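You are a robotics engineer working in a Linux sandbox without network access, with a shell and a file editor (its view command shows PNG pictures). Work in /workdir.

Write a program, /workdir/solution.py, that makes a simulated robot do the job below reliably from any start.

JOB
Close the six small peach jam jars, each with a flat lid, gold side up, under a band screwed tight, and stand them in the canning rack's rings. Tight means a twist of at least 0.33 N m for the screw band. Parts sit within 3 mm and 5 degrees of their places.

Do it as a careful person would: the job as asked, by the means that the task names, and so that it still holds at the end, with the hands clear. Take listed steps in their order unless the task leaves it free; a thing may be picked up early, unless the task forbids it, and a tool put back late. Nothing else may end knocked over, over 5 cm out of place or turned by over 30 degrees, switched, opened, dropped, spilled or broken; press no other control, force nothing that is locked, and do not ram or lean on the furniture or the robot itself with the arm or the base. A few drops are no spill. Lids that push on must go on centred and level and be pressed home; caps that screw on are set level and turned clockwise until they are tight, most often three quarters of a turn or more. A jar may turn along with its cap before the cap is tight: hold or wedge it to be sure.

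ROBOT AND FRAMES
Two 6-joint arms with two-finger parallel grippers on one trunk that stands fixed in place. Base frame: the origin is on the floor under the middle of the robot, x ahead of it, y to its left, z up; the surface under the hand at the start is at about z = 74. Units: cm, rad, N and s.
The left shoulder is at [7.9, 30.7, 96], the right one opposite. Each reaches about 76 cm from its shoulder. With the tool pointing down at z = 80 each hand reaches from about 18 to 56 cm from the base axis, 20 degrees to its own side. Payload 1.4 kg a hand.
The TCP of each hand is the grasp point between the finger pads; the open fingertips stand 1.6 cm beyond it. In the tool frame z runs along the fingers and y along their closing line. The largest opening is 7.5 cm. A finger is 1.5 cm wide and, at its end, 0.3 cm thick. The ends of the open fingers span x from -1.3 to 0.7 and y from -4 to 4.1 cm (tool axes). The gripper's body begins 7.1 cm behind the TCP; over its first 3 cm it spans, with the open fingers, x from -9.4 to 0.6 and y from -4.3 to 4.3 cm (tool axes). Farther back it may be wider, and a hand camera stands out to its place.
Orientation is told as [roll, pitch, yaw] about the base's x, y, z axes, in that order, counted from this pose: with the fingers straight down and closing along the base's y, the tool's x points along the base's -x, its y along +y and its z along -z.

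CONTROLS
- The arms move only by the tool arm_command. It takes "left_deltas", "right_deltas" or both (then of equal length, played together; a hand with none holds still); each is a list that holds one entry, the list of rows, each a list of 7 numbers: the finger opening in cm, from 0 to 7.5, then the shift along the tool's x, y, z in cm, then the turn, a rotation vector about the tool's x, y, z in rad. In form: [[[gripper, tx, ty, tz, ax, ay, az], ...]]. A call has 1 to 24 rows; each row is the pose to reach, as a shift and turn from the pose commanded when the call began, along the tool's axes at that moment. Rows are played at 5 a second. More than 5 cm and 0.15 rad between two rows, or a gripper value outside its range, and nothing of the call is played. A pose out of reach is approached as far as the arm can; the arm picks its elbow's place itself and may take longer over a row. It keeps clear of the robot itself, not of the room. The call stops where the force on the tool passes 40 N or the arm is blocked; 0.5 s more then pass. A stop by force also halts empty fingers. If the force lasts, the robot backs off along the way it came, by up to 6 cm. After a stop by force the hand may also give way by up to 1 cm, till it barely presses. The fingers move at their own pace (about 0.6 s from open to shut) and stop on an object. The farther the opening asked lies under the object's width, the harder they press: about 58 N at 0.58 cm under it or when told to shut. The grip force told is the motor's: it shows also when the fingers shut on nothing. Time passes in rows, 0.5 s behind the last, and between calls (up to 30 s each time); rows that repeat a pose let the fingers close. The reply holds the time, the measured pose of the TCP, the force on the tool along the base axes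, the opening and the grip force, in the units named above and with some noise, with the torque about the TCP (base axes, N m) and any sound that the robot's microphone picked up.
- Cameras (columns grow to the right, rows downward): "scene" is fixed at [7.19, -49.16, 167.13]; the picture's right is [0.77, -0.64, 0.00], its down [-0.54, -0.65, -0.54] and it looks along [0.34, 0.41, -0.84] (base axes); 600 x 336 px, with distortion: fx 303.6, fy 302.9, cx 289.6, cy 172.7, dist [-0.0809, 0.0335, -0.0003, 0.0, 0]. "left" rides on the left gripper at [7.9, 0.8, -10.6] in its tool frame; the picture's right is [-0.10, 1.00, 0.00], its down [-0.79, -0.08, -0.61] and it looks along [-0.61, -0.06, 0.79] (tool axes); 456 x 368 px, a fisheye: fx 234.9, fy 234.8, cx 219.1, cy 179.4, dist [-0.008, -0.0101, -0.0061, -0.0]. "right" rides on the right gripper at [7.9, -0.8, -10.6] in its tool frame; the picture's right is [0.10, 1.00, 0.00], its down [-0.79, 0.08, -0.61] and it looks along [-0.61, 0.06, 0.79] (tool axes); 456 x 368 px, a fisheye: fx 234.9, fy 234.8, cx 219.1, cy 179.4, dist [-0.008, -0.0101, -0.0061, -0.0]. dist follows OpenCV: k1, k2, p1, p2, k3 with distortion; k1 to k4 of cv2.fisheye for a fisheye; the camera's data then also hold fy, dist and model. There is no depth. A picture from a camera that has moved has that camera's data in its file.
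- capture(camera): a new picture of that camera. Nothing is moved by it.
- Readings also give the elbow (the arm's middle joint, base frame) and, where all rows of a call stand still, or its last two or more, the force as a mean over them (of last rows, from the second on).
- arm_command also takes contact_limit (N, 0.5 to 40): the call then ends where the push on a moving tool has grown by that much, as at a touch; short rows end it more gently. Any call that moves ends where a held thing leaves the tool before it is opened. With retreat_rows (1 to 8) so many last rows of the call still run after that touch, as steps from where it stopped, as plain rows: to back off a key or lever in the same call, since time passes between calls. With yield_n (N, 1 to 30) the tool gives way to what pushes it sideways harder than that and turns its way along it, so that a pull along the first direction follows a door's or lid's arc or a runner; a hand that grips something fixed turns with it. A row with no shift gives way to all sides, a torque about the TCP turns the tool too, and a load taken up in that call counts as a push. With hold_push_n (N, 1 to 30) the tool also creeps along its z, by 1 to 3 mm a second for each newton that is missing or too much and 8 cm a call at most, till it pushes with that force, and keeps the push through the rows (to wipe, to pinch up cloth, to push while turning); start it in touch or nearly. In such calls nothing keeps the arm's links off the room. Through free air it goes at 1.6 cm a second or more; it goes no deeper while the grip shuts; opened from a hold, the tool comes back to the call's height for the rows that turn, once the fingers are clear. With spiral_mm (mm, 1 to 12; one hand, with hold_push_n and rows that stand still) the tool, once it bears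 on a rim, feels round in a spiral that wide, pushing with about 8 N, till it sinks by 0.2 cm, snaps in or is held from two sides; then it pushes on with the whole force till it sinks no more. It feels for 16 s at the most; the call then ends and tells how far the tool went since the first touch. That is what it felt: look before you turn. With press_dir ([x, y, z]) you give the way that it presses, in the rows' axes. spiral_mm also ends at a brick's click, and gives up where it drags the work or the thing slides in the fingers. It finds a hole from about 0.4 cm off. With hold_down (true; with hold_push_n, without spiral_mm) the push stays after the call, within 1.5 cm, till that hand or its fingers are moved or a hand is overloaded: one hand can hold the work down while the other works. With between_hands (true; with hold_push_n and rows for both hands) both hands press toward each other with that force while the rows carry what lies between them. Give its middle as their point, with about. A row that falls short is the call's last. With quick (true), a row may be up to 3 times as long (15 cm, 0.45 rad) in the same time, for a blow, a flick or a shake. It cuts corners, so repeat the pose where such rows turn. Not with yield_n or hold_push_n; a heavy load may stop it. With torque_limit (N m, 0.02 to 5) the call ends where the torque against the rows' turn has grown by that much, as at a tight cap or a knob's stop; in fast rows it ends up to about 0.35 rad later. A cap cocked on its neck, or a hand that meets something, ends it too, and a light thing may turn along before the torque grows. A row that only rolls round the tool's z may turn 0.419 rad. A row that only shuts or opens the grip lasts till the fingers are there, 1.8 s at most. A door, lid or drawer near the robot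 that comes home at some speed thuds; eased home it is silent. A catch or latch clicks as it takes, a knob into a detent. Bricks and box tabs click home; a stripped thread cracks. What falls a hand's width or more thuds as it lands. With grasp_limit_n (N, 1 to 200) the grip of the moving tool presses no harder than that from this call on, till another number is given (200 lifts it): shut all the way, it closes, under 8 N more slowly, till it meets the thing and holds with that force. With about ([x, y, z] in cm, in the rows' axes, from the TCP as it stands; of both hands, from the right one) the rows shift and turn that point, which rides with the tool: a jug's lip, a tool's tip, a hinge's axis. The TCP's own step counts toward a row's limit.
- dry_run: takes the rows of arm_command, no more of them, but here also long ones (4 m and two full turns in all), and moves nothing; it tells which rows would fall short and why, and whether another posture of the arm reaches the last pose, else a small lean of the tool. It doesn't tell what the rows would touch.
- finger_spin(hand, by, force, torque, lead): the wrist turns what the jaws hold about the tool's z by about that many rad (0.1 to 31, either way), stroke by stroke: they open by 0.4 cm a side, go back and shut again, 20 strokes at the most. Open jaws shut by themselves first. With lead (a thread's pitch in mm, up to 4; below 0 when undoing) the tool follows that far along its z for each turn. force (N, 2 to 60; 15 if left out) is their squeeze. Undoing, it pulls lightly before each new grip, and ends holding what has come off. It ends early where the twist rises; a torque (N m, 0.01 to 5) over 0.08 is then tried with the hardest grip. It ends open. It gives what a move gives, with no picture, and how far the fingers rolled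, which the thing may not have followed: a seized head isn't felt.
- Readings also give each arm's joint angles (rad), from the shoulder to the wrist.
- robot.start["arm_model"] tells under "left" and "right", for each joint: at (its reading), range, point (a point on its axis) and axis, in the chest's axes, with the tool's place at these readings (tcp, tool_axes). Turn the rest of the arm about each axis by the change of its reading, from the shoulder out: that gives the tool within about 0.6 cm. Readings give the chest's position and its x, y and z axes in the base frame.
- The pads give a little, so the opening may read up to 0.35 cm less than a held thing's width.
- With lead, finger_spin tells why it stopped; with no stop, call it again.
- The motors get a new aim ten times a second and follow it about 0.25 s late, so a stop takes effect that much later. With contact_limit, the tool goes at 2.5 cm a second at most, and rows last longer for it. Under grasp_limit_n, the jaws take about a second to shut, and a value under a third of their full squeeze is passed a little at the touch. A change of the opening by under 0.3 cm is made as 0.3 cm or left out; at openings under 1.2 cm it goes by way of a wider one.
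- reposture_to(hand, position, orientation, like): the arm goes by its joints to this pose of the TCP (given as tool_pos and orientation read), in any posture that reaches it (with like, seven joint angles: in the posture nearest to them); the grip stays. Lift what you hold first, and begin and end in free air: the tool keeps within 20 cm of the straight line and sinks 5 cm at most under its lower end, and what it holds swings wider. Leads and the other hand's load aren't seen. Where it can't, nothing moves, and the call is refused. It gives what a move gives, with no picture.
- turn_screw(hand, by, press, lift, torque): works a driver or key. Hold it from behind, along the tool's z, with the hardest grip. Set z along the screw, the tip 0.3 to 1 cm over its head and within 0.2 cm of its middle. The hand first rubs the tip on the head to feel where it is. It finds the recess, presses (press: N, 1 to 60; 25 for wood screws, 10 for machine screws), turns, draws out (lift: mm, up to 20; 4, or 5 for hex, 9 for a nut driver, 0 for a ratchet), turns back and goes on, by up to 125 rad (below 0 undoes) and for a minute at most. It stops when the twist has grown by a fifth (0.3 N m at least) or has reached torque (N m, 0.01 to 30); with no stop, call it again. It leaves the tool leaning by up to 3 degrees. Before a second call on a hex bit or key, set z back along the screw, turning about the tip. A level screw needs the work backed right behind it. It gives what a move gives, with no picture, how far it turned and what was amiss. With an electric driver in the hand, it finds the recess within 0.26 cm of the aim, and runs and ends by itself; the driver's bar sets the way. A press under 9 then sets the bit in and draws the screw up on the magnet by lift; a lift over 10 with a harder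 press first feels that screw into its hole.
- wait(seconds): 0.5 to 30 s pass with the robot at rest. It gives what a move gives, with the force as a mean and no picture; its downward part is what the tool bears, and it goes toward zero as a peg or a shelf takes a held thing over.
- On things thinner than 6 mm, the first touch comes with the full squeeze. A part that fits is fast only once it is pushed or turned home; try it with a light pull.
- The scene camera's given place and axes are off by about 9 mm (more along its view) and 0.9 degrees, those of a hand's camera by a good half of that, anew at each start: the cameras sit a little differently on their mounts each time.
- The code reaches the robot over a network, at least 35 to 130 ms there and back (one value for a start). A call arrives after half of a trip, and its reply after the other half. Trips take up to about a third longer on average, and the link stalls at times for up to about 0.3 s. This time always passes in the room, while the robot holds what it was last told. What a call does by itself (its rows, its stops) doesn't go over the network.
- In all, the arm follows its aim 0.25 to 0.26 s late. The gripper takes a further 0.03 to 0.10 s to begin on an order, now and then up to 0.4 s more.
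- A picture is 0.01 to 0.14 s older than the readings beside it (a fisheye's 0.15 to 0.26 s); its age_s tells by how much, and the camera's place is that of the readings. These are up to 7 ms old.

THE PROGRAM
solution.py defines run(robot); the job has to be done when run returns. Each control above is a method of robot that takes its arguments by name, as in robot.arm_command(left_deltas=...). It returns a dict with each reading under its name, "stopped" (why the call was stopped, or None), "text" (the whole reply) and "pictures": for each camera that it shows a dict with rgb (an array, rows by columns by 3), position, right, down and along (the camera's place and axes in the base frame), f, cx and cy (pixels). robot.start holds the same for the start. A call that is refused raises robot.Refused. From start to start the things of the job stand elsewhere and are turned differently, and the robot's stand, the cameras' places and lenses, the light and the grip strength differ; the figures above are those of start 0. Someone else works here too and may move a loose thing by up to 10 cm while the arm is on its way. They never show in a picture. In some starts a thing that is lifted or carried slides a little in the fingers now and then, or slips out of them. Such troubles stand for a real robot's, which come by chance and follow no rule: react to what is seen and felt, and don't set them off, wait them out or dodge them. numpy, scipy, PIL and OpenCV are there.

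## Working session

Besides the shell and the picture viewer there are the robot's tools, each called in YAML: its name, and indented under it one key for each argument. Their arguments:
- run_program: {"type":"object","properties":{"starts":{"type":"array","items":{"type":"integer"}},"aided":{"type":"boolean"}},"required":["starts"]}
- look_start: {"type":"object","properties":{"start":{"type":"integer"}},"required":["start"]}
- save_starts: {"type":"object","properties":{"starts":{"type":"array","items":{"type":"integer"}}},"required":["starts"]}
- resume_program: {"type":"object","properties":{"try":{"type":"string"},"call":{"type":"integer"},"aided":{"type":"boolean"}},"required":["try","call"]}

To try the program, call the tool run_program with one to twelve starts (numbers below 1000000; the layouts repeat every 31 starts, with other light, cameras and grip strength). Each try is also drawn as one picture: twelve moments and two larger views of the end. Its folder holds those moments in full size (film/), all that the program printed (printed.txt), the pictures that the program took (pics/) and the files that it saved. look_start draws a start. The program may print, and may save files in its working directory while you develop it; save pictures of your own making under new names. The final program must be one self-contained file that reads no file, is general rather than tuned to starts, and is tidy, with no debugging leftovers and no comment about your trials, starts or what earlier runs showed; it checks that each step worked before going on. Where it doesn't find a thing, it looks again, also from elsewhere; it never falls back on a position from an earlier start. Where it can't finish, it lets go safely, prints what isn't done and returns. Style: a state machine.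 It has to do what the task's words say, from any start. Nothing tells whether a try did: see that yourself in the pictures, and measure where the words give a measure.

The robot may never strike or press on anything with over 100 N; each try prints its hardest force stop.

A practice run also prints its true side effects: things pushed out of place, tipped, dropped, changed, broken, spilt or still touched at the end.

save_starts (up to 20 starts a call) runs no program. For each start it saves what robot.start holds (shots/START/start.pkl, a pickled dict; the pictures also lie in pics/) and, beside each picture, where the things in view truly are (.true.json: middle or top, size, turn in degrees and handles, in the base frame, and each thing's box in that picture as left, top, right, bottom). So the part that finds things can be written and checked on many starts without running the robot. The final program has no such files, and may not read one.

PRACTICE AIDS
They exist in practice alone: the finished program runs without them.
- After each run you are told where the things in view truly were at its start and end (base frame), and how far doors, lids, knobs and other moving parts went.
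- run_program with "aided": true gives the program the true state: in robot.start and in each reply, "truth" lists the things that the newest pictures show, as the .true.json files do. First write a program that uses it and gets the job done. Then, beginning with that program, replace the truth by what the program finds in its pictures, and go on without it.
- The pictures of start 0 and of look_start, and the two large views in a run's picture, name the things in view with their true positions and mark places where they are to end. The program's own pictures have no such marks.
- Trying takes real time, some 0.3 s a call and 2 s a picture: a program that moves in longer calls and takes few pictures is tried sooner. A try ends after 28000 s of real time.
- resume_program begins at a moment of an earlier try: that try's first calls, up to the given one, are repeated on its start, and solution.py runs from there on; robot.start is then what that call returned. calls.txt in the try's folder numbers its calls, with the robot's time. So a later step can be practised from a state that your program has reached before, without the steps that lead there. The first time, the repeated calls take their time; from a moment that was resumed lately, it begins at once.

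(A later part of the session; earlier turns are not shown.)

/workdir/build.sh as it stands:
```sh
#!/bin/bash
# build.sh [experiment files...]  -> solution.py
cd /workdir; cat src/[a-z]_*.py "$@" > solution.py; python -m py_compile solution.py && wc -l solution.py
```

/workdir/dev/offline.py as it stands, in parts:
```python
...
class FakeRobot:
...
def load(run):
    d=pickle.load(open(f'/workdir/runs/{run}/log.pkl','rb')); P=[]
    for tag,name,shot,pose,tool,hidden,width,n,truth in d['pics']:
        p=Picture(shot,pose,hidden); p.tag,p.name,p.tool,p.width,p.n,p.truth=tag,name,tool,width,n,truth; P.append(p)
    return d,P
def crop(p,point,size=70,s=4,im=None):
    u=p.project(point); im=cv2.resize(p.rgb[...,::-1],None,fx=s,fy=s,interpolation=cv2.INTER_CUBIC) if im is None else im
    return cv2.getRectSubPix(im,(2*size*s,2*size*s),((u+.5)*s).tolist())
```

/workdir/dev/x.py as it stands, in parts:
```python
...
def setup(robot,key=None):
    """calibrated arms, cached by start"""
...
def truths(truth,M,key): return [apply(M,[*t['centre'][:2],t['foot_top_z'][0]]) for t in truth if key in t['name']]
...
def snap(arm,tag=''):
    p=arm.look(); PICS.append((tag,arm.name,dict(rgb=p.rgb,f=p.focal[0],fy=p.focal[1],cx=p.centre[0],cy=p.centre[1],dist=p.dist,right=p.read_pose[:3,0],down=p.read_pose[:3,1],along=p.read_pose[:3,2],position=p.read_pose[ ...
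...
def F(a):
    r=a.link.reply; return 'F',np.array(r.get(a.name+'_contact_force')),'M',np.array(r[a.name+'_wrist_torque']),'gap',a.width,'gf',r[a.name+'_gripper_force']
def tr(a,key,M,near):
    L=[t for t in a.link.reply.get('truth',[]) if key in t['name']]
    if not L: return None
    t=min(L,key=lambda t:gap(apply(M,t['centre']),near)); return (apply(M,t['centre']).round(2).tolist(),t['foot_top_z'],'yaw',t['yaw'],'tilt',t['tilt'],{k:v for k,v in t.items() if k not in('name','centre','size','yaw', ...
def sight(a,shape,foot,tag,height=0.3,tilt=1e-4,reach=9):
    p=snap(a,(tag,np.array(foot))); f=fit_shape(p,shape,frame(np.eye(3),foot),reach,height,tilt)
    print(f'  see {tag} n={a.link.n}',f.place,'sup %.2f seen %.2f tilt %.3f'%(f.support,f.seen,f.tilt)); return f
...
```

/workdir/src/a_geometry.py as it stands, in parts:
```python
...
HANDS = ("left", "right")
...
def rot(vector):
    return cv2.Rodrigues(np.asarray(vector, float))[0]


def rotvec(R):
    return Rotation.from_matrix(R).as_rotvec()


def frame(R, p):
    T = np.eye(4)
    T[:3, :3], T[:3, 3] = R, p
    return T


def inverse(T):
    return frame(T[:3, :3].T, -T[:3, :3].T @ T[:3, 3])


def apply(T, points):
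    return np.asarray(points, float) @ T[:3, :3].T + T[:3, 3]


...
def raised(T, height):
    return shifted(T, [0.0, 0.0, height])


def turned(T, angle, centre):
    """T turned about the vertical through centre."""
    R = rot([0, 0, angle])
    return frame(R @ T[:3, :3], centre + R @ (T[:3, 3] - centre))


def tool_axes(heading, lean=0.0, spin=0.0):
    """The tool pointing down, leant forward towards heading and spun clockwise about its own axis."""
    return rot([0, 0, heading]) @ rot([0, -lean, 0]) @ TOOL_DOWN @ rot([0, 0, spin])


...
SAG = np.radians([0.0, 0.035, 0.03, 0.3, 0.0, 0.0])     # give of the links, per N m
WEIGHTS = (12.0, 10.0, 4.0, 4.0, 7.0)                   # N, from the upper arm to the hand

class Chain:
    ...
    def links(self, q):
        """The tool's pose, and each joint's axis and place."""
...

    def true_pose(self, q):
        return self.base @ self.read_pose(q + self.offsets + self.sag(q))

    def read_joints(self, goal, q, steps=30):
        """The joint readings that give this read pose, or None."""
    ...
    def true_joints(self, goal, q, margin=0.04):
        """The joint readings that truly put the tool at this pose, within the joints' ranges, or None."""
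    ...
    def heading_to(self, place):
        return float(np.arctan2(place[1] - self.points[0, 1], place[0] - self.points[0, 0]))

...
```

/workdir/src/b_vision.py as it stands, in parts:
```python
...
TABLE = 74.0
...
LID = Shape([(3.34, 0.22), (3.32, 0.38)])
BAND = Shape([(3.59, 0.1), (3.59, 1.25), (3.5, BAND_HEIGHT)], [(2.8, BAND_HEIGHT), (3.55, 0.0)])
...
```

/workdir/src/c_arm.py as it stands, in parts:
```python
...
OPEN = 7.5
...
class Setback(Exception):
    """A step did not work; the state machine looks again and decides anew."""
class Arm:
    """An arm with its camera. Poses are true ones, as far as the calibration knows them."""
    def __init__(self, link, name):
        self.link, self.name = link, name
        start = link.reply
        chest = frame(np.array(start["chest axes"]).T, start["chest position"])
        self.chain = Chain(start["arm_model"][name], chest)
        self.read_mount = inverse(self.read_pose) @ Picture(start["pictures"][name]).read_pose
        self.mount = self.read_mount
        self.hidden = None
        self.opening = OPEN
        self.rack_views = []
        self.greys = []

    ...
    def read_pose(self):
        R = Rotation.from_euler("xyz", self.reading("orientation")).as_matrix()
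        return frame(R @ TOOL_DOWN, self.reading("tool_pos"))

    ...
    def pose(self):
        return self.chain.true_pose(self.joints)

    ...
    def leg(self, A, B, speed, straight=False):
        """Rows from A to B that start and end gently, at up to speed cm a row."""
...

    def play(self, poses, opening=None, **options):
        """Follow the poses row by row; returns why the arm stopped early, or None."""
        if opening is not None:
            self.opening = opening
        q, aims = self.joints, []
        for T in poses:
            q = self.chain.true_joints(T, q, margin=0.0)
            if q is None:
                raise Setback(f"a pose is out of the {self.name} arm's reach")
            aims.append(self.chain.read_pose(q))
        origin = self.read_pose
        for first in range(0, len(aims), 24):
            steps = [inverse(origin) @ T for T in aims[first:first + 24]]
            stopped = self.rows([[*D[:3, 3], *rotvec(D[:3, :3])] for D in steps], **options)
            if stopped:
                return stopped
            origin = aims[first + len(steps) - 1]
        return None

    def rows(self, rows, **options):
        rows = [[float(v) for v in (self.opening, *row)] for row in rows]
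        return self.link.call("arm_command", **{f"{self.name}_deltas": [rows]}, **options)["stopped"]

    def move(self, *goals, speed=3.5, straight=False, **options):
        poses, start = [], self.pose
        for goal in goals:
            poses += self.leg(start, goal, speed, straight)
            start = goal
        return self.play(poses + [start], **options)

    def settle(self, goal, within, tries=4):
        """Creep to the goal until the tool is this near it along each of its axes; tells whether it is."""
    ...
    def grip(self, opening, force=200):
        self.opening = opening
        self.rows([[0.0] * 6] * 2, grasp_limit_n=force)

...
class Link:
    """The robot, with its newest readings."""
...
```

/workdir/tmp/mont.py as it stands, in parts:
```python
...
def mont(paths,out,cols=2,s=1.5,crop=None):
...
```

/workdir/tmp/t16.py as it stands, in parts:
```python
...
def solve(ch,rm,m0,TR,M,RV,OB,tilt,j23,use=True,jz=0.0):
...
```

```bash
cd /workdir && sed -n '100,125p' runs/008_start9/calls.txt | tr '\n' ';'; cat > dev/e_screw.py <<'E'
def st(a,M,jar):
    snap(a,('s',jar+[0,0,10])); o=[]
    for k in ('band','lid','jam jar'):
        t=tr(a,k,M,jar); o.append(f'{k[:3]} {t[0][:2]} z{t[1][0]} yaw {t[3]:.0f} t{t[5]} {t[6] or ""}' if t else '-')
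    return ' | '.join(o)
def experiment(robot):
    link,(L,R),rack,M,start=setup(robot); a=L; a.opening=0
    T0=start['truth']; near=lambda a,k:sorted(truths(T0,M,k),key=a.chain.distance_to); jar=near(R,'jam jar')[0]
    g=sight(a,BAND,apply(a.pose,[-.3,0,1.95]),'held',0.1,0.05); inhand=inverse(a.pose)@g.pose; print('inhand',inhand[:3,3],inhand[:3,2])
    j=sight(a,LID,jar+[0,0,9.6],'lid on jar',0.1); c=j.place.copy()
    R_=tool_axes(a.chain.heading_to(jar),0,-1.8); G=frame(R_,[*j.place[:2],TABLE+10.3]-R_@inhand[:3,3])
    a.move(G,speed=1.5); print('settled',a.settle(G,0.05),(inverse(a.pose)@G)[:3,3],*F(a)); print(st(a,M,jar))
    for i in range(7):
        e=inverse(a.pose)@G; a.rows([[e[0,3]*s,e[1,3]*s,.45*s,0,0,0] for s in (.5,1,1)]); print(i,(a.pose@inhand)[:3,3],*F(a)[:4])
    print(st(a,M,jar)); print('n',link.n)
    for i in range(9):
        h=a.pose; b=(h@inhand)[:3,3]; ax=frame(tool_axes(a.chain.heading_to(jar),0,-1.8+.4*i),[*c[:2],b[2]]); G0=frame(ax[:3,:3],ax[:3,3]-ax[:3,:3]@inhand[:3,3])
        a.play([turned(G0,-s*.4,c) for s in (.25,.5,.75,1,1)]); print(i,(a.pose@inhand)[:3,3],*F(a)[:4],link.reply.get('sound',''),st(a,M,jar))
    print(link.reply['text'][-300:])
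E
./build.sh dev/x.py dev/e_screw.py
```

```text
100 159.4 s capture;101 161.4 s arm_command;102 162.8 s arm_command;103 162.8 s capture;104 164.8 s arm_command;105 164.9 s capture;106 169.5 s arm_command;107 169.6 s capture;108 172.0 s arm_command;109 172.9 s arm_command;110 173.9 s arm_command;111 174.9 s arm_command;112 175.9 s arm_command;113 175.9 s capture;114 177.1 s arm_command;115 178.3 s arm_command;116 179.5 s arm_command;117 180.6 s arm_command;118 181.8 s arm_command;119 183.0 s arm_command;120 183.1 s capture;771 solution.py
```

resume_program:
  try: "008_start9"
  call: 107
  aided: true

```text
start 9: the program ran to its end; ended at 199 s after 34 calls; force stops 0; side effects: jj band1 is still touched; picture: runs/009_start9/film.png
truly, at the start (base frame, cm): canning rack middle [50.4, 9.1, 75.6], turned -91.0 degrees; small peach jam jar middle [46.2, 53.7, 78.9], turned 160.0 degrees; flat jam lid middle [47.3, -13.7, 76.0], turned 178.0 degrees; small peach jam jar middle [43.6, 42.7, 78.9], turned -171.0 degrees; flat jam lid middle [47.0, -23.7, 76.0], turned 178.0 degrees; small peach jam jar middle [48.2, 32.6, 78.9], turned 177.0 degrees; flat jam lid middle [46.6, -33.6, 76.0], turned 178.0 degrees; small peach jam jar middle [70.9, 57.5, 78.9], turned 153.0 degrees; flat jam lid middle [57.3, -14.0, 76.0], turned 178.0 degrees; small peach jam jar middle [57.1, 44.9, 78.9], turned -96.0 degrees; flat jam lid middle [56.9, -24.0, 76.0], turned 178.0 degrees; small peach jam jar middle [33.3, 13.0, 78.9], turned -115.0 degrees; flat jam lid middle [56.6, -34.0, 76.0], turned 178.0 degrees; screw band middle [28.0, -14.3, 74.8], turned -142.0 degrees; screw band middle [33.3, 27.9, 74.8], turned 178.0 degrees; screw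 band middle [33.0, 0.6, 74.8], turned -133.0 degrees
truly, at the end (base frame, cm): canning rack middle [50.4, 9.1, 75.6], turned -91.0 degrees; small peach jam jar middle [46.2, 53.7, 78.9], turned 160.0 degrees; flat jam lid middle [47.3, -13.7, 76.0], turned 178.0 degrees; small peach jam jar middle [43.6, 42.7, 78.9], turned -171.0 degrees; flat jam lid middle [33.4, 13.1, 83.8], turned -140.0 degrees; small peach jam jar middle [48.2, 32.6, 78.9], turned 177.0 degrees; flat jam lid middle [46.6, -33.6, 76.0], turned 178.0 degrees; small peach jam jar middle [70.9, 57.5, 78.9], turned 153.0 degrees; flat jam lid middle [57.3, -14.0, 76.0], turned 178.0 degrees; small peach jam jar middle [57.1, 44.9, 78.9], turned -96.0 degrees; flat jam lid middle [56.9, -24.0, 76.0], turned 178.0 degrees; small peach jam jar middle [33.3, 13.1, 78.9], turned -123.0 degrees; flat jam lid middle [56.6, -34.0, 76.0], turned 178.0 degrees; screw band middle [28.0, -14.3, 74.8], turned -142.0 degrees; screw band middle [33.3, 13.1, 83.7], turned 44.0 degrees; screw band middle [33.0, 0.6, 74.8], turned -133.0 degrees
inhand [-0.31  0.    1.99] [ 0.01 -0.01 -1.  ]
  see lid on jar n=2 [31.54 13.35 83.66] sup 0.99 seen 1.00 tilt 0.000
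settled False [ 0.02  0.04 -0.07] F [ 0.7 -0.6  0.1] M [-0.01  0.03  0.01] gap 7.09 gf 36.3
ban [31.45, 13.27] z84.3 yaw -108 t0  | lid [31.56, 13.17] z83.6 yaw -132 t0  | jam [31.56, 13.17] z74.0 yaw -115 t0 
0 [31.76 13.25 84.08] F [ 0.  -0.1  0.2] M [0.04 0.01 0.01]
1 [31.56 13.32 83.61] F [1.2 0.1 0.3] M [ 0.01 -0.03  0.04]
2 [31.56 13.35 83.18] F [0.4 0.  2.4] M [0.   0.13 0.01]
3 [31.57 13.35 83.14] F [0.3 1.8 6.6] M [ 0.1   0.24 -0.03]
4 [31.56 13.33 83.1 ] F [0.2 1.4 9.5] M [ 0.19  0.25 -0.02]
5 [31.56 13.33 83.06] F [ 0.2  1.5 11.8] M [ 0.48  0.44 -0.01]
6 [31.57 13.36 83.02] F [-0.3  1.1 12.9] M [ 0.45  0.46 -0.04]
ban [31.45, 13.27] z83.3 yaw -108 t0  | lid [31.45, 13.27] z83.6 yaw -132 t0  | jam [31.45, 13.27] z74.0 yaw -115 t0 
n 16
0 [31.48 13.29 82.96] F [-1.5  1.6 13.3] M [ 0.53  0.33 -0.01]  ban [31.35, 13.27] z83.2 yaw -131 t0  | lid [31.45, 13.27] z83.6 yaw -133 t0  | jam [31.35, 13.27] z74.0 yaw -117 t0 
1 [31.48 13.24 82.93] F [-1.3  0.9  9.2] M [ 0.39 -0.05  0.07]  ban [31.35, 13.27] z83.2 yaw -154 t0  | lid [31.46, 13.17] z83.6 yaw -135 t0  | jam [31.36, 13.17] z74.0 yaw -118 t0 
2 [31.55 13.18 82.91] F [ 1.7 -0.2  9.9] M [0.07 0.16 0.05]  ban [31.46, 13.17] z83.2 yaw -177 t0  | lid [31.46, 13.17] z83.6 yaw -136 t0  | jam [31.46, 13.17] z74.0 yaw -119 t0 
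3 [31.65 13.2  82.87] F [-1.1  1.4  9.4] M [-0.23  0.14  0.06]  ban [31.56, 13.17] z83.1 yaw 160 t0  | lid [31.56, 13.17] z83.6 yaw -138 t0  | jam [31.56, 13.17] z74.0 yaw -121 t0 
4 [31.69 13.18 82.87] F [ 0.3 -1.5 10.9] M [-0.15  0.35  0.03]  ban [31.56, 13.17] z83.1 yaw 137 t0  | lid [31.66, 13.17] z83.6 yaw -140 t0  | jam [31.56, 13.17] z74.0 yaw -123 t0 
5 [31.65 13.16 82.86] F [ 1.6 -1.3 11.2] M [-0.2   0.37  0.01]  ban [31.56, 13.17] z83.0 yaw 114 t0  | lid [31.66, 13.17] z83.6 yaw -140 t0  | jam [31.56, 13.17] z74.0 yaw -123 t0 
6 [31.63 13.23 82.81] F [ 0.2 -1.4 11.4] M [-0.1   0.46  0.07]  ban [31.46, 13.17] z83.0 yaw 91 t1  | lid [31.56, 13.17] z83.6 yaw -140 t1  | jam [31.56, 13.17] z74.0 yaw -123 t1 
7 [31.7  13.27 82.79] F [-0.2 -0.9 10.6] M [0.07 0.44 0.01]  ban [31.56, 13.17] z83.0 yaw 68 t0  | lid [31.66, 13.17] z83.6 yaw -140 t0  | jam [31.56, 13.17] z74.0 yaw -123 t0 
8 [31.72 13.34 82.78] F [ 0.5 -3.3 10.6] M [0.2  0.41 0.11]  ban [31.55, 13.27] z82.9 yaw 44 t0  | lid [31.65, 13.27] z83.6 yaw -140 t0  | jam [31.55, 13.27] z74.0 yaw -123 t0 
taken
```

```bash
cd /workdir; cat > tmp/t20.py <<'E'
exec(open('dev/offline.py').read())
c=pickle.load(open('cache/9.pkl','rb')); link=Link(FakeRobot(c['start'])); arms={h:Arm(link,h) for h in HANDS}
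logs=[e for r,lim in (('007_start9',999),('008_start9',28),('009_start9',999)) for e in pickle.load(open(f'runs/{r}/log.pkl','rb'))['log'] if not isinstance(e,str) and e[0]<=lim]
cmd={h:arms[h].read_pose for h in HANDS}; D={h:[] for h in HANDS}
for n,ctl,kw,r in logs:
    link.reply.update(r)
    for h,a in arms.items():
        if h+'_deltas' in kw:
            row=kw[h+'_deltas'][0][-1]; cmd[h]=cmd[h]@frame(rot(row[4:]),row[1:4])
            if r['stopped']: cmd[h]=a.read_pose
            q=a.joints; qc=a.chain.read_joints(cmd[h],q); T,ax,pt=a.chain.links(q)
            J=np.vstack([np.cross(ax,T[:3,3]-pt).T/100,ax.T]); w=np.r_[r.get(h+'_mean force',r[h+'_contact_force']),r[h+'_wrist_torque']]
            if qc is not None: D[h].append((qc-q,-J.T@w))
for h in HANDS:
    dq=np.array([d[0] for d in D[h]]); tau=np.array([d[1] for d in D[h]]); print(h,len(dq))
    print(np.c_[dq[-22:]*1000,tau[-22:]] if h=='left' else '')
    for j in range(6):
        k=np.polyfit(dq[:,j],tau[:,j],1); print(j,k,np.std(np.polyval(k,dq[:,j])-tau[:,j]),np.std(tau[:,j]))
print(logs[-1][3]['text'])
E
python tmp/t20.py
```

```text
left 41
[[  3.72  -7.12   0.31  -1.89  -0.69   5.23   0.12   0.    -0.    -0.    -0.06   0.01]
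 [  1.26   1.64   3.19  -6.74   2.9    4.     0.22   0.17   0.23   0.08  -0.07  -0.  ]
 [  2.34   1.68  -0.72  -4.25   3.92   4.91   0.16  -0.19  -0.13   0.02  -0.04  -0.01]
 [  2.6    1.28  -5.02  -2.85   6.26   6.97  -0.01  -0.34  -0.54  -0.23  -0.02   0.04]
 [  1.68   0.09  -7.89  -2.59   2.57   8.28   0.12  -0.08  -0.12  -0.05  -0.07   0.02]
 [  1.    -0.08 -10.15   1.42  -0.21   1.56  -0.02   0.09   0.31   0.19   0.06  -0.05]
 [  2.12   6.64  -5.39  -0.94   0.95   2.22  -0.02   0.04   0.04  -0.01  -0.01  -0.01]
 [  2.12   6.23  -4.8   -3.11   1.16   2.28   0.28   0.22   0.47   0.28  -0.11  -0.09]
 [  1.54   5.59  -2.88  -7.53  -0.65   0.98   0.08   0.64   0.6    0.03   0.14  -0.04]
 [  1.98  14.57   4.5  -23.9   -0.61   1.42   0.51   1.67   1.18  -0.21   0.05   0.01]
 [  1.48  25.15  10.34 -39.32  -0.76   0.89   0.39   2.5    1.87  -0.16   0.18  -0.01]
 [  2.67  34.04  17.61 -56.3    1.44   1.93   0.43   2.89   2.12  -0.41   0.1   -0.02]
 [  3.74  44.13  23.82 -72.64   1.53   2.99   0.2    3.18   2.28  -0.45   0.29   0.02]
 [  9.39  45.51  12.66 -59.29  14.95  -2.52   0.15   3.22   1.78  -0.91   0.2    0.05]
 [  9.89  42.71  11.01 -54.63  23.33  -1.01   0.07   2.45   1.29  -0.58  -0.02  -0.02]
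 [  7.07  39.59  13.55 -52.61  26.34  -6.55   0.3    2.97   2.44   0.03   0.19  -0.1 ]
 [  5.59  38.24  15.26 -46.53  28.56  -5.65   0.23   2.64   1.32  -0.61   0.29  -0.07]
 [  5.7   37.46  19.81 -43.01  32.55  -3.09  -0.32   3.2    2.4   -0.18   0.48  -0.12]
 [  3.72  34.82  26.61 -42.5   32.69  -7.99  -0.05   3.42   2.88   0.13   0.22  -0.  ]
 [ -1.04  34.44  27.19 -37.28  26.16  -9.82  -0.27   3.24   2.54  -0.12   0.19  -0.08]
 [ -5.01  28.11  34.78 -38.11  17.24 -14.58  -0.27   2.85   2.18  -0.21  -0.03   0.  ]
 [-10.49  31.33  28.11 -26.88   3.32  -5.66  -0.69   3.02   3.07   0.44   0.05   0.03]]
0 [28.51  0.  ] 0.193045217997125 0.2211348803248356
1 [75.88  0.01] 0.5109518249860516 1.3663667339354846
2 [81.69  0.27] 0.5125916820816602 1.0744501115364824
3 [ 4.04 -0.04] 0.2930656232258716 0.3081937772992189
4 [6.64 0.02] 0.10474981351960175 0.1258871538069422
5 [ 1.45 -0.02] 0.03898168881467383 0.039650009930363495
right 56

0 [-11.69   0.  ] 0.20392513932608594 0.20602673120022644
1 [47.41 -0.04] 0.48091942856605024 0.8872440743403843
2 [12.41  0.17] 0.45701163855621857 0.4666223949755451
3 [13.27 -0.08] 0.3218892144716005 0.37603452297838813
4 [2.97 0.01] 0.08268580628603403 0.08335121503145096
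5 [ 4.41 -0.  ] 0.03741995538369206 0.04060940912554159
time: 199.3
left_tool_pos: [32.87, 12.12, 85.03]
left_orientation: [0.091, -0.012, -2.388]
left_contact_force: [0.5, -3.3, 10.6]
left_wrist_torque: [0.2, 0.41, 0.11]
left_finger_gap: 7.09
left_gripper_force: 36.1
left_joint angles: [0.712, 0.216, 0.0, 2.124, 0.712, 1.548, -1.676]
left_elbow: [11.79, 25.01, 121.81]
right_tool_pos: [31.74, -41.03, 96.89]
right_orientation: [-0.005, -0.267, -0.358]
right_contact_force: [-0.1, -1.0, 0.3]
right_wrist_torque: [0.0, -0.01, -0.01]
right_finger_gap: 7.43
right_gripper_force: 0.0
right_joint angles: [-0.403, -0.049, 0.0, 1.904, 1.019, 1.564, -0.042]
right_elbow: [6.71, -30.3, 122.41]
left joints allow a turn about the tool's z of: [0.349, -4.014]
chest position: [-0.01, -0.01, 95.99]
chest axes: [[1.0, 0.0, 0.0001], [0.0, 1.0, 0.0001], [-0.0001, -0.0001, 1.0]]
```

```bash
cd /workdir && python - <<'E'
s=open('src/c_arm.py').read()
a=s.index('    def play(self'); b=s.index('    def rows(self')
s=s[:a]+'''    def play(self, poses, opening=None, push=None, **options):
        """Follow the poses row by row; returns why the arm stopped early, or None.

        With push (N, one number or one for each pose) the soft joints are aimed beyond the poses so that
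        the fingertips press straight down with that force."""
        if opening is not None:
            self.opening = opening
        q, aims = self.joints, []
        for T, force in zip(poses, np.broadcast_to(push or 0.0 if np.ndim(push) == 0 else push, len(poses))):
            q = self.chain.true_joints(T, q, margin=0.0)
            if q is None:
                raise Setback(f"a pose is out of the {self.name} arm's reach")
            aims.append(self.chain.read_pose(q + self.chain.lead(q, force)))
        origin = self.read_pose if self.aim is None else self.aim
        for first in range(0, len(aims), 24):
            steps = [inverse(origin) @ T for T in aims[first:first + 24]]
            stopped = self.rows([[*D[:3, 3], *rotvec(D[:3, :3])] for D in steps], **options)
            if stopped:
                self.aim = None
                return stopped
            origin = aims[first + len(steps) - 1]
        self.aim = None if push is None else origin
        return None

'''+s[b:]
s=s.replace("        self.opening = OPEN\n","        self.opening = OPEN\n        self.aim = None                 # the commanded pose, while the hand presses\n")
open('src/c_arm.py','w').write(s)
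s=open('src/a_geometry.py').read()
s=s.replace('''    def true_pose(self, q):''','''    def lead(self, q, push):
        """How far beyond q the joints must be aimed for the fingertips to press down with this force."""
        T, axes, points = self.links(q)
        return np.cross(axes, apply(T, PINCH) - points)[:, 2] / 100 * -push / STIFFNESS

    def true_pose(self, q):''')
s=s.replace("WEIGHTS = ","STIFFNESS = np.array([80.0, 80.0, 80.0, 10.0, 10.0, 10.0])   # of the motors, N m per rad\nPINCH = np.array([-0.3, 0.0, 1.2])                      # between the fingertips, in the tool's frame\nWEIGHTS = ")
open('src/a_geometry.py','w').write(s)
E
cat > dev/e_screw.py <<'E'
def st(a,M,jar):
    snap(a,('s',jar+[0,0,10])); o=[]
    for k in ('band','jam jar'):
        t=tr(a,k,M,jar); o.append(f'{k[:3]} {t[0][:2]} z{t[1][0]} yaw {t[3]:.0f} t{t[5]} {t[6] or ""}' if t else '-')
    return ' | '.join(o)
def tq(a):
    return (a.chain.read_joints(a.aim,a.joints)-a.joints)*STIFFNESS
def experiment(robot):
    link,(L,R),rack,M,start=setup(robot); a=L; a.opening=0
    T0=start['truth']; near=lambda a,k:sorted(truths(T0,M,k),key=a.chain.distance_to); jar=near(R,'jam jar')[0]
    g=sight(a,BAND,apply(a.pose,[-.3,0,1.95]),'held',0.1,0.05); inhand=(inverse(a.pose)@g.pose)[:3,3]
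    j=sight(a,LID,jar+[0,0,9.6],'lid on jar',0.1); c=j.place.copy(); hd=a.chain.heading_to(jar)
    def at(spin,z): R_=tool_axes(hd,0,spin); return frame(R_,[*c[:2],z]-R_@inhand)
    band=lambda:apply(a.pose,inhand)
    a.move(at(-1.8,85.5),speed=1.5); 
    for z in (85,84.6,84.3,84.0,83.6,83.2): a.play(a.leg(a.pose,at(-1.8,z),1,True)); print(z,band()-[*c[:2],0],*F(a)[:4])
    z=band()[2]; a.play([at(-1.8,z)]*4,push=[3,6,8,8]); print(band(),*F(a)[:4],st(a,M,jar)); z=band()[2]
    for s0 in (-1.8,-.6,.6):
        S=s0+np.r_[np.arange(1,11)*.12,1.2]; a.play([at(s,z-(s-s0)*.1) for s in S],push=8); z=band()[2]; print(band(),*F(a)[:4],'t6 %.2f'%tq(a)[5],st(a,M,jar))
    a.play([at(1.8,z)]*3,push=[4,0,0]); a.aim=None; a.grip(OPEN); a.move(at(1.8,z+3),speed=1,straight=True); print(st(a,M,jar))
    a.play([at(s,z+3) for s in np.linspace(1.8,-1.8,27)]+[at(-1.8,z+3)]); f=sight(a,BAND,np.array([*c[:2],z]),'band on jar',0.1); c=f.place.copy()
    inhand=np.array([-.3,0,1.5]); a.settle(at(-1.8,z+2),[.2,.05,.2]); a.move(at(-1.8,z),speed=.6,straight=True); a.settle(at(-1.8,z),.1); a.grip(0); print(band(),*F(a),st(a,M,jar)); print('n',link.n)
    z=band()[2]; a.play([at(-1.8,z)]*4,push=[3,6,10,10]); s0=-1.8
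    for i in range(15):
        P=10 if i<9 else (10,20,20,30,30,35)[i-9]; d=.3 if i<7 else .18
        if i>9: a.play([at(s0,z)]*3,push=[P-4,P,P])
        a.play([at(s0+d*k,z) for k in (1/3,2/3,1,1,1)],push=P); s0+=d; z=band()[2]; print(P,band(),*F(a)[:4],'t6 %.2f'%tq(a)[5],link.reply.get('sound',''),st(a,M,jar))
    a.play([at(s0-.05,z)]*5,push=[25,15,7,0,0]); a.aim=None; a.grip(OPEN); a.move(raised(a.pose,4),speed=1,straight=True); print(st(a,M,jar))
E
./build.sh dev/x.py dev/e_screw.py
```

```text
793 solution.py
```

resume_program:
  try: "008_start9"
  call: 107
  aided: true

```text
start 9: the program ran to its end; ended at 248 s after 75 calls; force stops 0; side effects: none; picture: runs/010_start9/film.png
truly, at the start (base frame, cm): canning rack middle [50.4, 9.1, 75.6], turned -91.0 degrees; small peach jam jar middle [46.2, 53.7, 78.9], turned 160.0 degrees; flat jam lid middle [47.3, -13.7, 76.0], turned 178.0 degrees; small peach jam jar middle [43.6, 42.7, 78.9], turned -171.0 degrees; flat jam lid middle [47.0, -23.7, 76.0], turned 178.0 degrees; small peach jam jar middle [48.2, 32.6, 78.9], turned 177.0 degrees; flat jam lid middle [46.6, -33.6, 76.0], turned 178.0 degrees; small peach jam jar middle [70.9, 57.5, 78.9], turned 153.0 degrees; flat jam lid middle [57.3, -14.0, 76.0], turned 178.0 degrees; small peach jam jar middle [57.1, 44.9, 78.9], turned -96.0 degrees; flat jam lid middle [56.9, -24.0, 76.0], turned 178.0 degrees; small peach jam jar middle [33.3, 13.0, 78.9], turned -115.0 degrees; flat jam lid middle [56.6, -34.0, 76.0], turned 178.0 degrees; screw band middle [28.0, -14.3, 74.8], turned -142.0 degrees; screw band middle [33.3, 27.9, 74.8], turned 178.0 degrees; screw band middle [33.0, 0.6, 74.8], turned -133.0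 degrees
truly, at the end (base frame, cm): canning rack middle [50.4, 9.1, 75.6], turned -91.0 degrees; small peach jam jar middle [46.2, 53.7, 78.9], turned 160.0 degrees; flat jam lid middle [47.3, -13.7, 76.0], turned 178.0 degrees; small peach jam jar middle [43.6, 42.7, 78.9], turned -171.0 degrees; flat jam lid middle [32.4, 14.7, 83.8], turned 175.0 degrees; small peach jam jar middle [48.2, 32.6, 78.9], turned 177.0 degrees; flat jam lid middle [46.6, -33.6, 76.0], turned 178.0 degrees; small peach jam jar middle [70.9, 57.5, 78.9], turned 153.0 degrees; flat jam lid middle [57.3, -14.0, 76.0], turned 178.0 degrees; small peach jam jar middle [57.1, 44.9, 78.9], turned -96.0 degrees; flat jam lid middle [56.9, -24.0, 76.0], turned 178.0 degrees; small peach jam jar middle [32.4, 14.7, 78.9], turned -168.0 degrees; flat jam lid middle [56.6, -34.0, 76.0], turned 178.0 degrees; screw band middle [28.0, -14.3, 74.8], turned -142.0 degrees; screw band middle [32.4, 14.7, 83.4], turned -155.0 degrees; screw band middle [33.0, 0.6, 74.8], turned -133.0 degrees
000
[31.44 13.69 82.68] F [ 0.1  0.5 -0.1] M [-0.05  0.01  0.02] gap 7.13 gf 51.9 ban [31.25, 13.47] z82.9 yaw 46 t0  | jam [31.25, 13.47] z74.0 yaw -126 t0 
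n 35
10 [31.37 13.84 82.46] F [ 1.6 -1.   7.3] M [0.14 0.11 0.01] t6 -0.10  ban [31.25, 13.57] z82.9 yaw 29 t1  | jam [31.25, 13.47] z74.0 yaw -127 t1 
10 [31.32 13.76 82.42] F [-0.8 -0.8  8. ] M [0.19 0.06 0.05] t6 -0.11  ban [31.15, 13.57] z82.9 yaw 12 t1  | jam [31.15, 13.47] z74.0 yaw -129 t1 
10 [30.98 13.92 82.38] F [-1.  -0.8  7.2] M [ 0.12 -0.06  0.03] t6 -0.08  ban [30.75, 13.66] z82.8 yaw -5 t1  | jam [30.65, 13.66] z74.0 yaw -141 t1 
10 [30.81 14.17 82.39] F [-2.  -0.7  6.6] M [-0.02 -0.2  -0.02] t6 -0.04  ban [30.64, 14.06] z82.8 yaw -23 t1  | jam [30.54, 14.06] z74.0 yaw -153 t1 
10 [30.76 14.28 82.34] F [-1.4  0.   8.7] M [ 0.06 -0.18  0.04] t6 -0.07  ban [30.54, 14.26] z82.8 yaw -40 t0  | jam [30.54, 14.26] z74.0 yaw -155 t0 
10 [30.74 14.21 82.35] F [-1.4  0.4  8.2] M [ 0.   -0.19  0.01] t6 -0.13  ban [30.64, 14.26] z82.8 yaw -57 t0  | jam [30.54, 14.26] z74.0 yaw -156 t0 
10 [30.79 14.22 82.33] F [-0.7  0.1  9.6] M [ 0.02 -0.22  0.03] t6 -0.12  ban [30.64, 14.36] z82.8 yaw -74 t1  | jam [30.64, 14.36] z74.0 yaw -157 t1 
10 [30.76 14.24 82.31] F [-0.6  0.1  9.9] M [-0.02 -0.25  0.05] t6 -0.20  ban [30.64, 14.36] z82.7 yaw -84 t1  | jam [30.64, 14.36] z74.0 yaw -159 t1 
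10 [30.82 14.4  82.33] F [-0.6 -0.8  8.8] M [ 0.04 -0.21  0.02] t6 -0.07  ban [30.74, 14.56] z82.7 yaw -94 t1  | jam [30.64, 14.56] z74.0 yaw -162 t1 
10 [30.84 14.42 82.33] F [0.6 0.5 8.4] M [ 0.01 -0.27  0.  ] t6 -0.13  ban [30.84, 14.66] z82.7 yaw -104 t1  | jam [30.64, 14.66] z74.0 yaw -164 t1 
20 [30.69 14.48 82.09] F [-0.9 -1.  16.6] M [-0.02 -0.39  0.03] t6 -0.13  ban [30.74, 14.66] z82.7 yaw -115 t1  | jam [30.64, 14.66] z74.0 yaw -165 t1 
20 [30.74 14.51 82.05] F [-0.3  0.7 18.2] M [-0.01 -0.39  0.04] t6 -0.15  ban [30.83, 14.76] z82.6 yaw -125 t1  | jam [30.73, 14.76] z74.0 yaw -166 t1 
30 [30.42 14.65 81.67] F [-0.4 -0.6 25.3] M [-0.16 -0.54  0.02] t6 -0.18  ban [30.83, 14.76] z82.6 yaw -135 t2  | jam [30.73, 14.76] z74.0 yaw -167 t1 
30 [30.34 14.76 81.43] F [-1.   0.  27.2] M [-0.3  -0.55  0.09] t6 -0.17  ban [30.83, 14.76] z82.6 yaw -146 t1  | jam [30.73, 14.76] z73.9 yaw -168 t1 
35 [30.13 14.86 81.21] F [-1.3 -0.5 32.4] M [-0.5  -0.51  0.04] t6 -0.21  ban [30.73, 14.76] z82.6 yaw -156 t1  | jam [30.73, 14.86] z74.0 yaw -168 t1 
ban [30.63, 14.86] z82.7 yaw -155 t0  | jam [30.63, 14.86] z74.0 yaw -168 t0
```

```bash
cd /workdir && head -18 runs/010_start9/printed.txt; cat > tmp/t21.py <<'E'
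exec(open('dev/offline.py').read())
d,P=load(sys.argv[1]); ims=[crop(P[int(i)],apply(P[int(i)].tool,[0,0,2]),90,2) for i in sys.argv[2:]]
mont(ims,'tmp/a.png',4,1); print(len(P))
E
python tmp/t21.py 010_start9 2 5 6 8 10 18 23 24
```

```text
key 9
  see held n=1 [33.48 17.97 91.12] sup 0.77 seen 0.91 tilt 0.016
  see lid on jar n=2 [31.55 13.34 83.65] sup 0.98 seen 1.00 tilt 0.000
85 [-0.05 -0.02 85.05] F [0.1 0.1 0.7] M [-0.02 -0.01 -0.04]
84.6 [-0.06  0.09 84.56] F [ 1.4 -0.4  0.1] M [ 0.    0.03 -0.02]
84.3 [-0.15  0.12 84.12] F [ 0.   0.5 -0.1] M [-0.01  0.01 -0.01]
84.0 [ 0.25 -0.02 84.07] F [0.4 0.3 1.4] M [ 0.03  0.01 -0.02]
83.6 [-0.1   0.07 83.59] F [-2.2  0.6 -0.3] M [ 0.06 -0.04  0.04]
83.2 [-0.1 -0.  83.2] F [-1.8  1.1  2.1] M [ 0.01 -0.03  0.01]
[31.37 13.44 83.07] F [0.  0.3 9.2] M [-0.02 -0.19  0.05] ban [31.25, 13.27] z83.3 yaw -109 t1  | jam [31.25, 13.27] z74.0 yaw -117 t1 
[31.48 13.45 82.92] F [-1.3  1.4  8. ] M [-0.16 -0.11  0.03] t6 -0.10 ban [31.35, 13.47] z83.2 yaw -176 t0  | jam [31.35, 13.47] z74.0 yaw -122 t0 
[31.42 13.37 82.84] F [ 1.1  0.8 10.1] M [-0.19  0.11  0.02] t6 -0.12 ban [31.35, 13.47] z83.0 yaw 115 t0  | jam [31.35, 13.47] z74.0 yaw -123 t0 
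[31.35 13.44 82.73] F [-1.4  0.4  8.8] M [-0.06  0.05  0.09] t6 -0.12 ban [31.35, 13.47] z82.9 yaw 46 t0  | jam [31.35, 13.47] z74.0 yaw -126 t0 
ban [31.35, 13.47] z82.9 yaw 46 t0  | jam [31.35, 13.47] z74.0 yaw -126 t0 
  see band on jar n=24 [31.46 13.62 82.89] sup 0.69 seen 1.00 tilt 0.000
[31.44 13.69 82.68] F [ 0.1  0.5 -0.1] M [-0.05  0.01  0.02] gap 7.13 gf 51.9 ban [31.25, 13.47] z82.9 yaw 46 t0  | jam [31.25, 13.47] z74.0 yaw -126 t0 
n 35
10 [31.37 13.84 82.46] F [ 1.6 -1.   7.3] M [0.14 0.11 0.01] t6 -0.10  ban [31.25, 13.57] z82.9 yaw 29 t1  | jam [31.25, 13.47] z74.0 yaw -127 t1 
25
```

View /workdir/tmp/a.png

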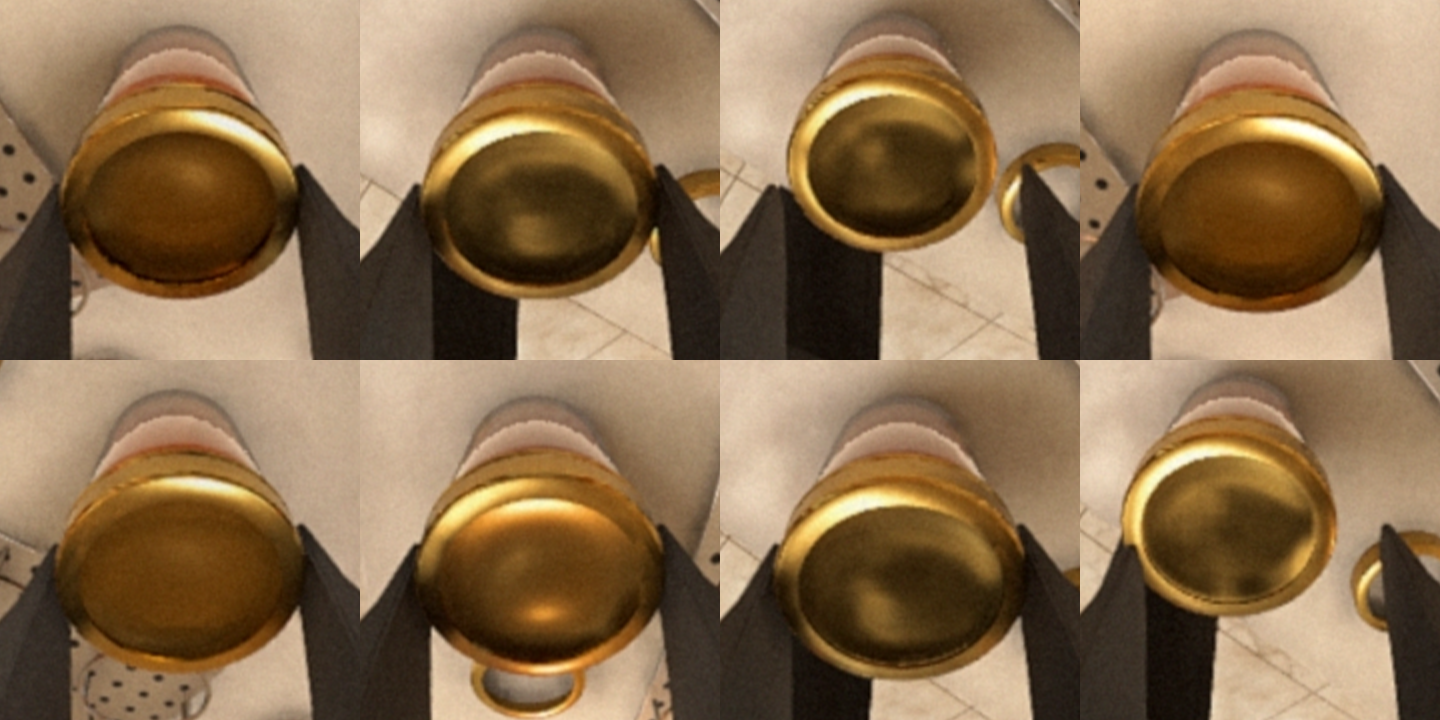

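```bash
cd /workdir && python - <<'E'
s=open('src/a_geometry.py').read()
a=s.index('    def lead(self'); b=s.index('    def true_pose')
s=s[:a]+'''    def lead(self, q, push, twist):
        """How far beyond q the joints must be aimed for the fingertips to press down and twist clockwise."""
        T, axes, points = self.links(q)
        return -(push * np.cross(axes, apply(T, PINCH) - points)[:, 2] / 100 + twist * axes[:, 2]) / STIFFNESS

'''+s[b:]
open('src/a_geometry.py','w').write(s)
s=open('src/c_arm.py').read()
s=s.replace("push=None, **options","push=None, twist=0.0, **options").replace("self.chain.lead(q, force)","self.chain.lead(q, force, twist)")
open('src/c_arm.py','w').write(s)
E
cat > dev/e_screw.py <<'E'
def st(a,M,jar):
    snap(a,('s',jar+[0,0,10])); o=[]
    for k in ('band','jam jar'):
        t=tr(a,k,M,jar); o.append(f'{k[:3]} {t[0][:2]} z{t[1][0]} yaw {t[3]:.0f} t{t[5]} {t[6] or ""}' if t else '-')
    return ' | '.join(o)
def tq(a):
    q=a.joints; t=(a.chain.read_joints(a.aim,q)-q)*STIFFNESS; T,ax,pt=a.chain.links(q); J=np.vstack([np.cross(ax,apply(T,PINCH)-pt).T/100,ax.T]); return np.linalg.solve(J.T,t)
def experiment(robot):
    link,(L,R),rack,M,start=setup(robot); a=L
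    jar=np.array([30.8,15,74]); hd=a.chain.heading_to(jar); inhand=np.array([-.3,0,1.3]); c=jar; z=82.65
    def at(spin,z): R_=tool_axes(hd,0,spin); return frame(R_,[*c[:2],z]-R_@inhand)
    band=lambda:apply(a.pose,inhand)
    a.play([at(s,z+3) for s in np.linspace(1.6,-1.8,27)]+[at(-1.8,z+3)]); f=sight(a,BAND,np.array([*c[:2],z]),'band on jar',0.1); c=f.place.copy()
    a.settle(at(-1.8,z+2),[.2,.05,.2]); a.move(at(-1.8,z),speed=.6,straight=True); a.settle(at(-1.8,z),.1); a.grip(0); print(band(),*F(a),st(a,M,jar)); print('n',link.n)
    a.play([a.pose]*4,push=[4,8,12,12]); tw=0.1
    for i in range(16):
        P=(12,12,12,12,12,12,12,12,18,18,18,24,24,24,30,30)[i]; h=a.pose; b=band()
        a.play([turned(h,-.2*k,b) for k in (1/3,2/3,1,1,1)],push=P,twist=tw); w=tq(a); tw=float(np.clip(-w[5],0.05,0.8)); print(P,band(),'w',w,'Mz',F(a)[3][2],link.reply.get('sound',''),st(a,M,jar))
    a.play([a.pose]*2,push=P); a.play([a.pose]*5,push=[20,13,7,0,0]); a.play([a.pose]*2,push=0); a.aim=None; a.grip(OPEN); a.move(raised(a.pose,4),speed=1,straight=True); print(st(a,M,jar))
E
./build.sh dev/x.py dev/e_screw.py; tail -1 runs/010_start9/calls.txt
```

```text
784 solution.py
182 248.0 s capture
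```

resume_program:
  try: "010_start9"
  call: 182
  aided: true

```text
start 9: the program ran to its end; ended at 298 s after 50 calls; force stops 0; side effects: none; picture: runs/011_start9/film.png
truly, at the start (base frame, cm): canning rack middle [50.4, 9.1, 75.6], turned -91.0 degrees; small peach jam jar middle [46.2, 53.7, 78.9], turned 160.0 degrees; flat jam lid middle [47.3, -13.7, 76.0], turned 178.0 degrees; small peach jam jar middle [43.6, 42.7, 78.9], turned -171.0 degrees; flat jam lid middle [47.0, -23.7, 76.0], turned 178.0 degrees; small peach jam jar middle [48.2, 32.6, 78.9], turned 177.0 degrees; flat jam lid middle [46.6, -33.6, 76.0], turned 178.0 degrees; small peach jam jar middle [70.9, 57.5, 78.9], turned 153.0 degrees; flat jam lid middle [57.3, -14.0, 76.0], turned 178.0 degrees; small peach jam jar middle [57.1, 44.9, 78.9], turned -96.0 degrees; flat jam lid middle [56.9, -24.0, 76.0], turned 178.0 degrees; small peach jam jar middle [33.3, 13.0, 78.9], turned -115.0 degrees; flat jam lid middle [56.6, -34.0, 76.0], turned 178.0 degrees; screw band middle [28.0, -14.3, 74.8], turned -142.0 degrees; screw band middle [33.3, 27.9, 74.8], turned 178.0 degrees; screw band middle [33.0, 0.6, 74.8], turned -133.0 degrees
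truly, at the end (base frame, cm): canning rack middle [50.4, 9.1, 75.6], turned -91.0 degrees; small peach jam jar middle [46.2, 53.7, 78.9], turned 160.0 degrees; flat jam lid middle [47.3, -13.7, 76.0], turned 178.0 degrees; small peach jam jar middle [43.6, 42.7, 78.9], turned -171.0 degrees; flat jam lid middle [31.6, 17.9, 83.8], turned 0.0 degrees; small peach jam jar middle [48.2, 32.6, 78.9], turned 177.0 degrees; flat jam lid middle [46.6, -33.6, 76.0], turned 178.0 degrees; small peach jam jar middle [70.9, 57.5, 78.9], turned 153.0 degrees; flat jam lid middle [57.3, -14.0, 76.0], turned 178.0 degrees; small peach jam jar middle [57.1, 44.9, 78.9], turned -96.0 degrees; flat jam lid middle [56.9, -24.0, 76.0], turned 178.0 degrees; small peach jam jar middle [31.5, 17.9, 78.9], turned 18.0 degrees; flat jam lid middle [56.6, -34.0, 76.0], turned 178.0 degrees; screw band middle [28.0, -14.3, 74.8], turned -142.0 degrees; screw band middle [31.5, 17.9, 83.4], turned 22.0 degrees; screw band middle [33.0, 0.6, 74.8], turned -133.0 degrees
w [ -1.04   0.88 -11.55  -0.16  -0.26  -0.12] Mz 0.03  ban [30.63, 14.86] z82.6 yaw -166 t0  | jam [30.63, 14.86] z74.0 yaw -171 t0 
12 [30.67 15.15 82.33] w [  0.32  -1.3  -11.87   0.31   0.08  -0.17] Mz 0.0  ban [30.63, 14.96] z82.6 yaw -177 t0  | jam [30.63, 14.96] z74.0 yaw 178 t0 
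12 [30.6  15.14 82.34] w [ -0.12  -0.11 -12.07   0.03  -0.06  -0.2 ] Mz 0.11  ban [30.53, 14.96] z82.6 yaw 172 t0  | jam [30.53, 14.96] z74.0 yaw 167 t0 
12 [30.53 15.2  82.33] w [ -1.72  -0.4  -11.95   0.05  -0.44  -0.08] Mz 0.1  ban [30.43, 15.16] z82.6 yaw 160 t0  | jam [30.43, 15.16] z74.0 yaw 156 t0 
12 [30.39 15.17 82.3 ] w [  0.54  -0.23 -11.76   0.1    0.1   -0.21] Mz 0.07  ban [30.33, 15.06] z82.6 yaw 149 t0  | jam [30.33, 15.06] z74.0 yaw 145 t0 
12 [30.22 15.31 82.31] w [ -0.53  -1.3  -11.98   0.26  -0.14  -0.16] Mz 0.04  ban [30.13, 15.25] z82.6 yaw 137 t0  | jam [30.13, 15.25] z74.0 yaw 133 t0 
12 [30.07 15.5  82.3 ] w [ -2.67  -0.25 -12.1   -0.04  -0.7   -0.11] Mz 0.08  ban [30.02, 15.45] z82.6 yaw 126 t0  | jam [30.02, 15.45] z74.0 yaw 122 t0 
12 [30.03 15.63 82.31] w [ -1.95  -0.49 -12.12   0.03  -0.49  -0.24] Mz 0.12  ban [30.02, 15.55] z82.6 yaw 116 t0  | jam [30.02, 15.55] z74.0 yaw 111 t0 
18 [29.88 15.85 82.21] w [ -3.35   0.78 -17.51  -0.28  -0.85  -0.23] Mz 0.15  ban [29.82, 15.85] z82.6 yaw 104 t0  | jam [29.82, 15.85] z74.0 yaw 100 t0 
18 [29.77 15.99 82.22] w [ -2.23   0.21 -18.18  -0.13  -0.56  -0.31] Mz 0.16  ban [29.72, 15.95] z82.6 yaw 93 t0  | jam [29.72, 15.95] z74.0 yaw 89 t0 
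18 [29.64 16.17 82.2 ] w [ -3.45   1.82 -18.    -0.53  -0.89  -0.35] Mz 0.16  ban [29.61, 16.25] z82.6 yaw 82 t0  | jam [29.61, 16.25] z74.0 yaw 78 t0 
24 [29.49 16.39 82.13] w [ -3.19   0.91 -23.6   -0.32  -0.78  -0.44] Mz 0.13  ban [29.51, 16.44] z82.6 yaw 70 t0  | jam [29.51, 16.44] z74.0 yaw 66 t0 
24 [29.4  16.73 82.07] w [ -3.15   1.3  -23.46  -0.44  -0.76  -0.45] Mz 0.15  ban [29.41, 16.74] z82.6 yaw 58 t0  | jam [29.41, 16.74] z74.0 yaw 54 t0 
24 [29.39 17.16 82.05] w [ -3.39   3.27 -23.26  -0.94  -0.8   -0.63] Mz 0.23  ban [29.4, 17.24] z82.6 yaw 46 t0  | jam [29.4, 17.24] z74.0 yaw 43 t0 
30 [29.34 17.62 81.81] w [ -4.1    1.53 -27.67  -0.59  -0.84  -0.71] Mz 0.19  ban [29.49, 17.64] z82.6 yaw 34 t0  | jam [29.49, 17.64] z74.0 yaw 30 t0 
30 [29.53 17.98 81.66] w [ -3.54   0.67 -27.95  -0.4   -0.65  -0.74] Mz 0.33  ban [29.69, 18.05] z82.6 yaw 22 t0  | jam [29.69, 18.05] z74.0 yaw 18 t0 
ban [29.69, 18.05] z82.6 yaw 22 t0  | jam [29.69, 18.05] z74.0 yaw 18 t0
```

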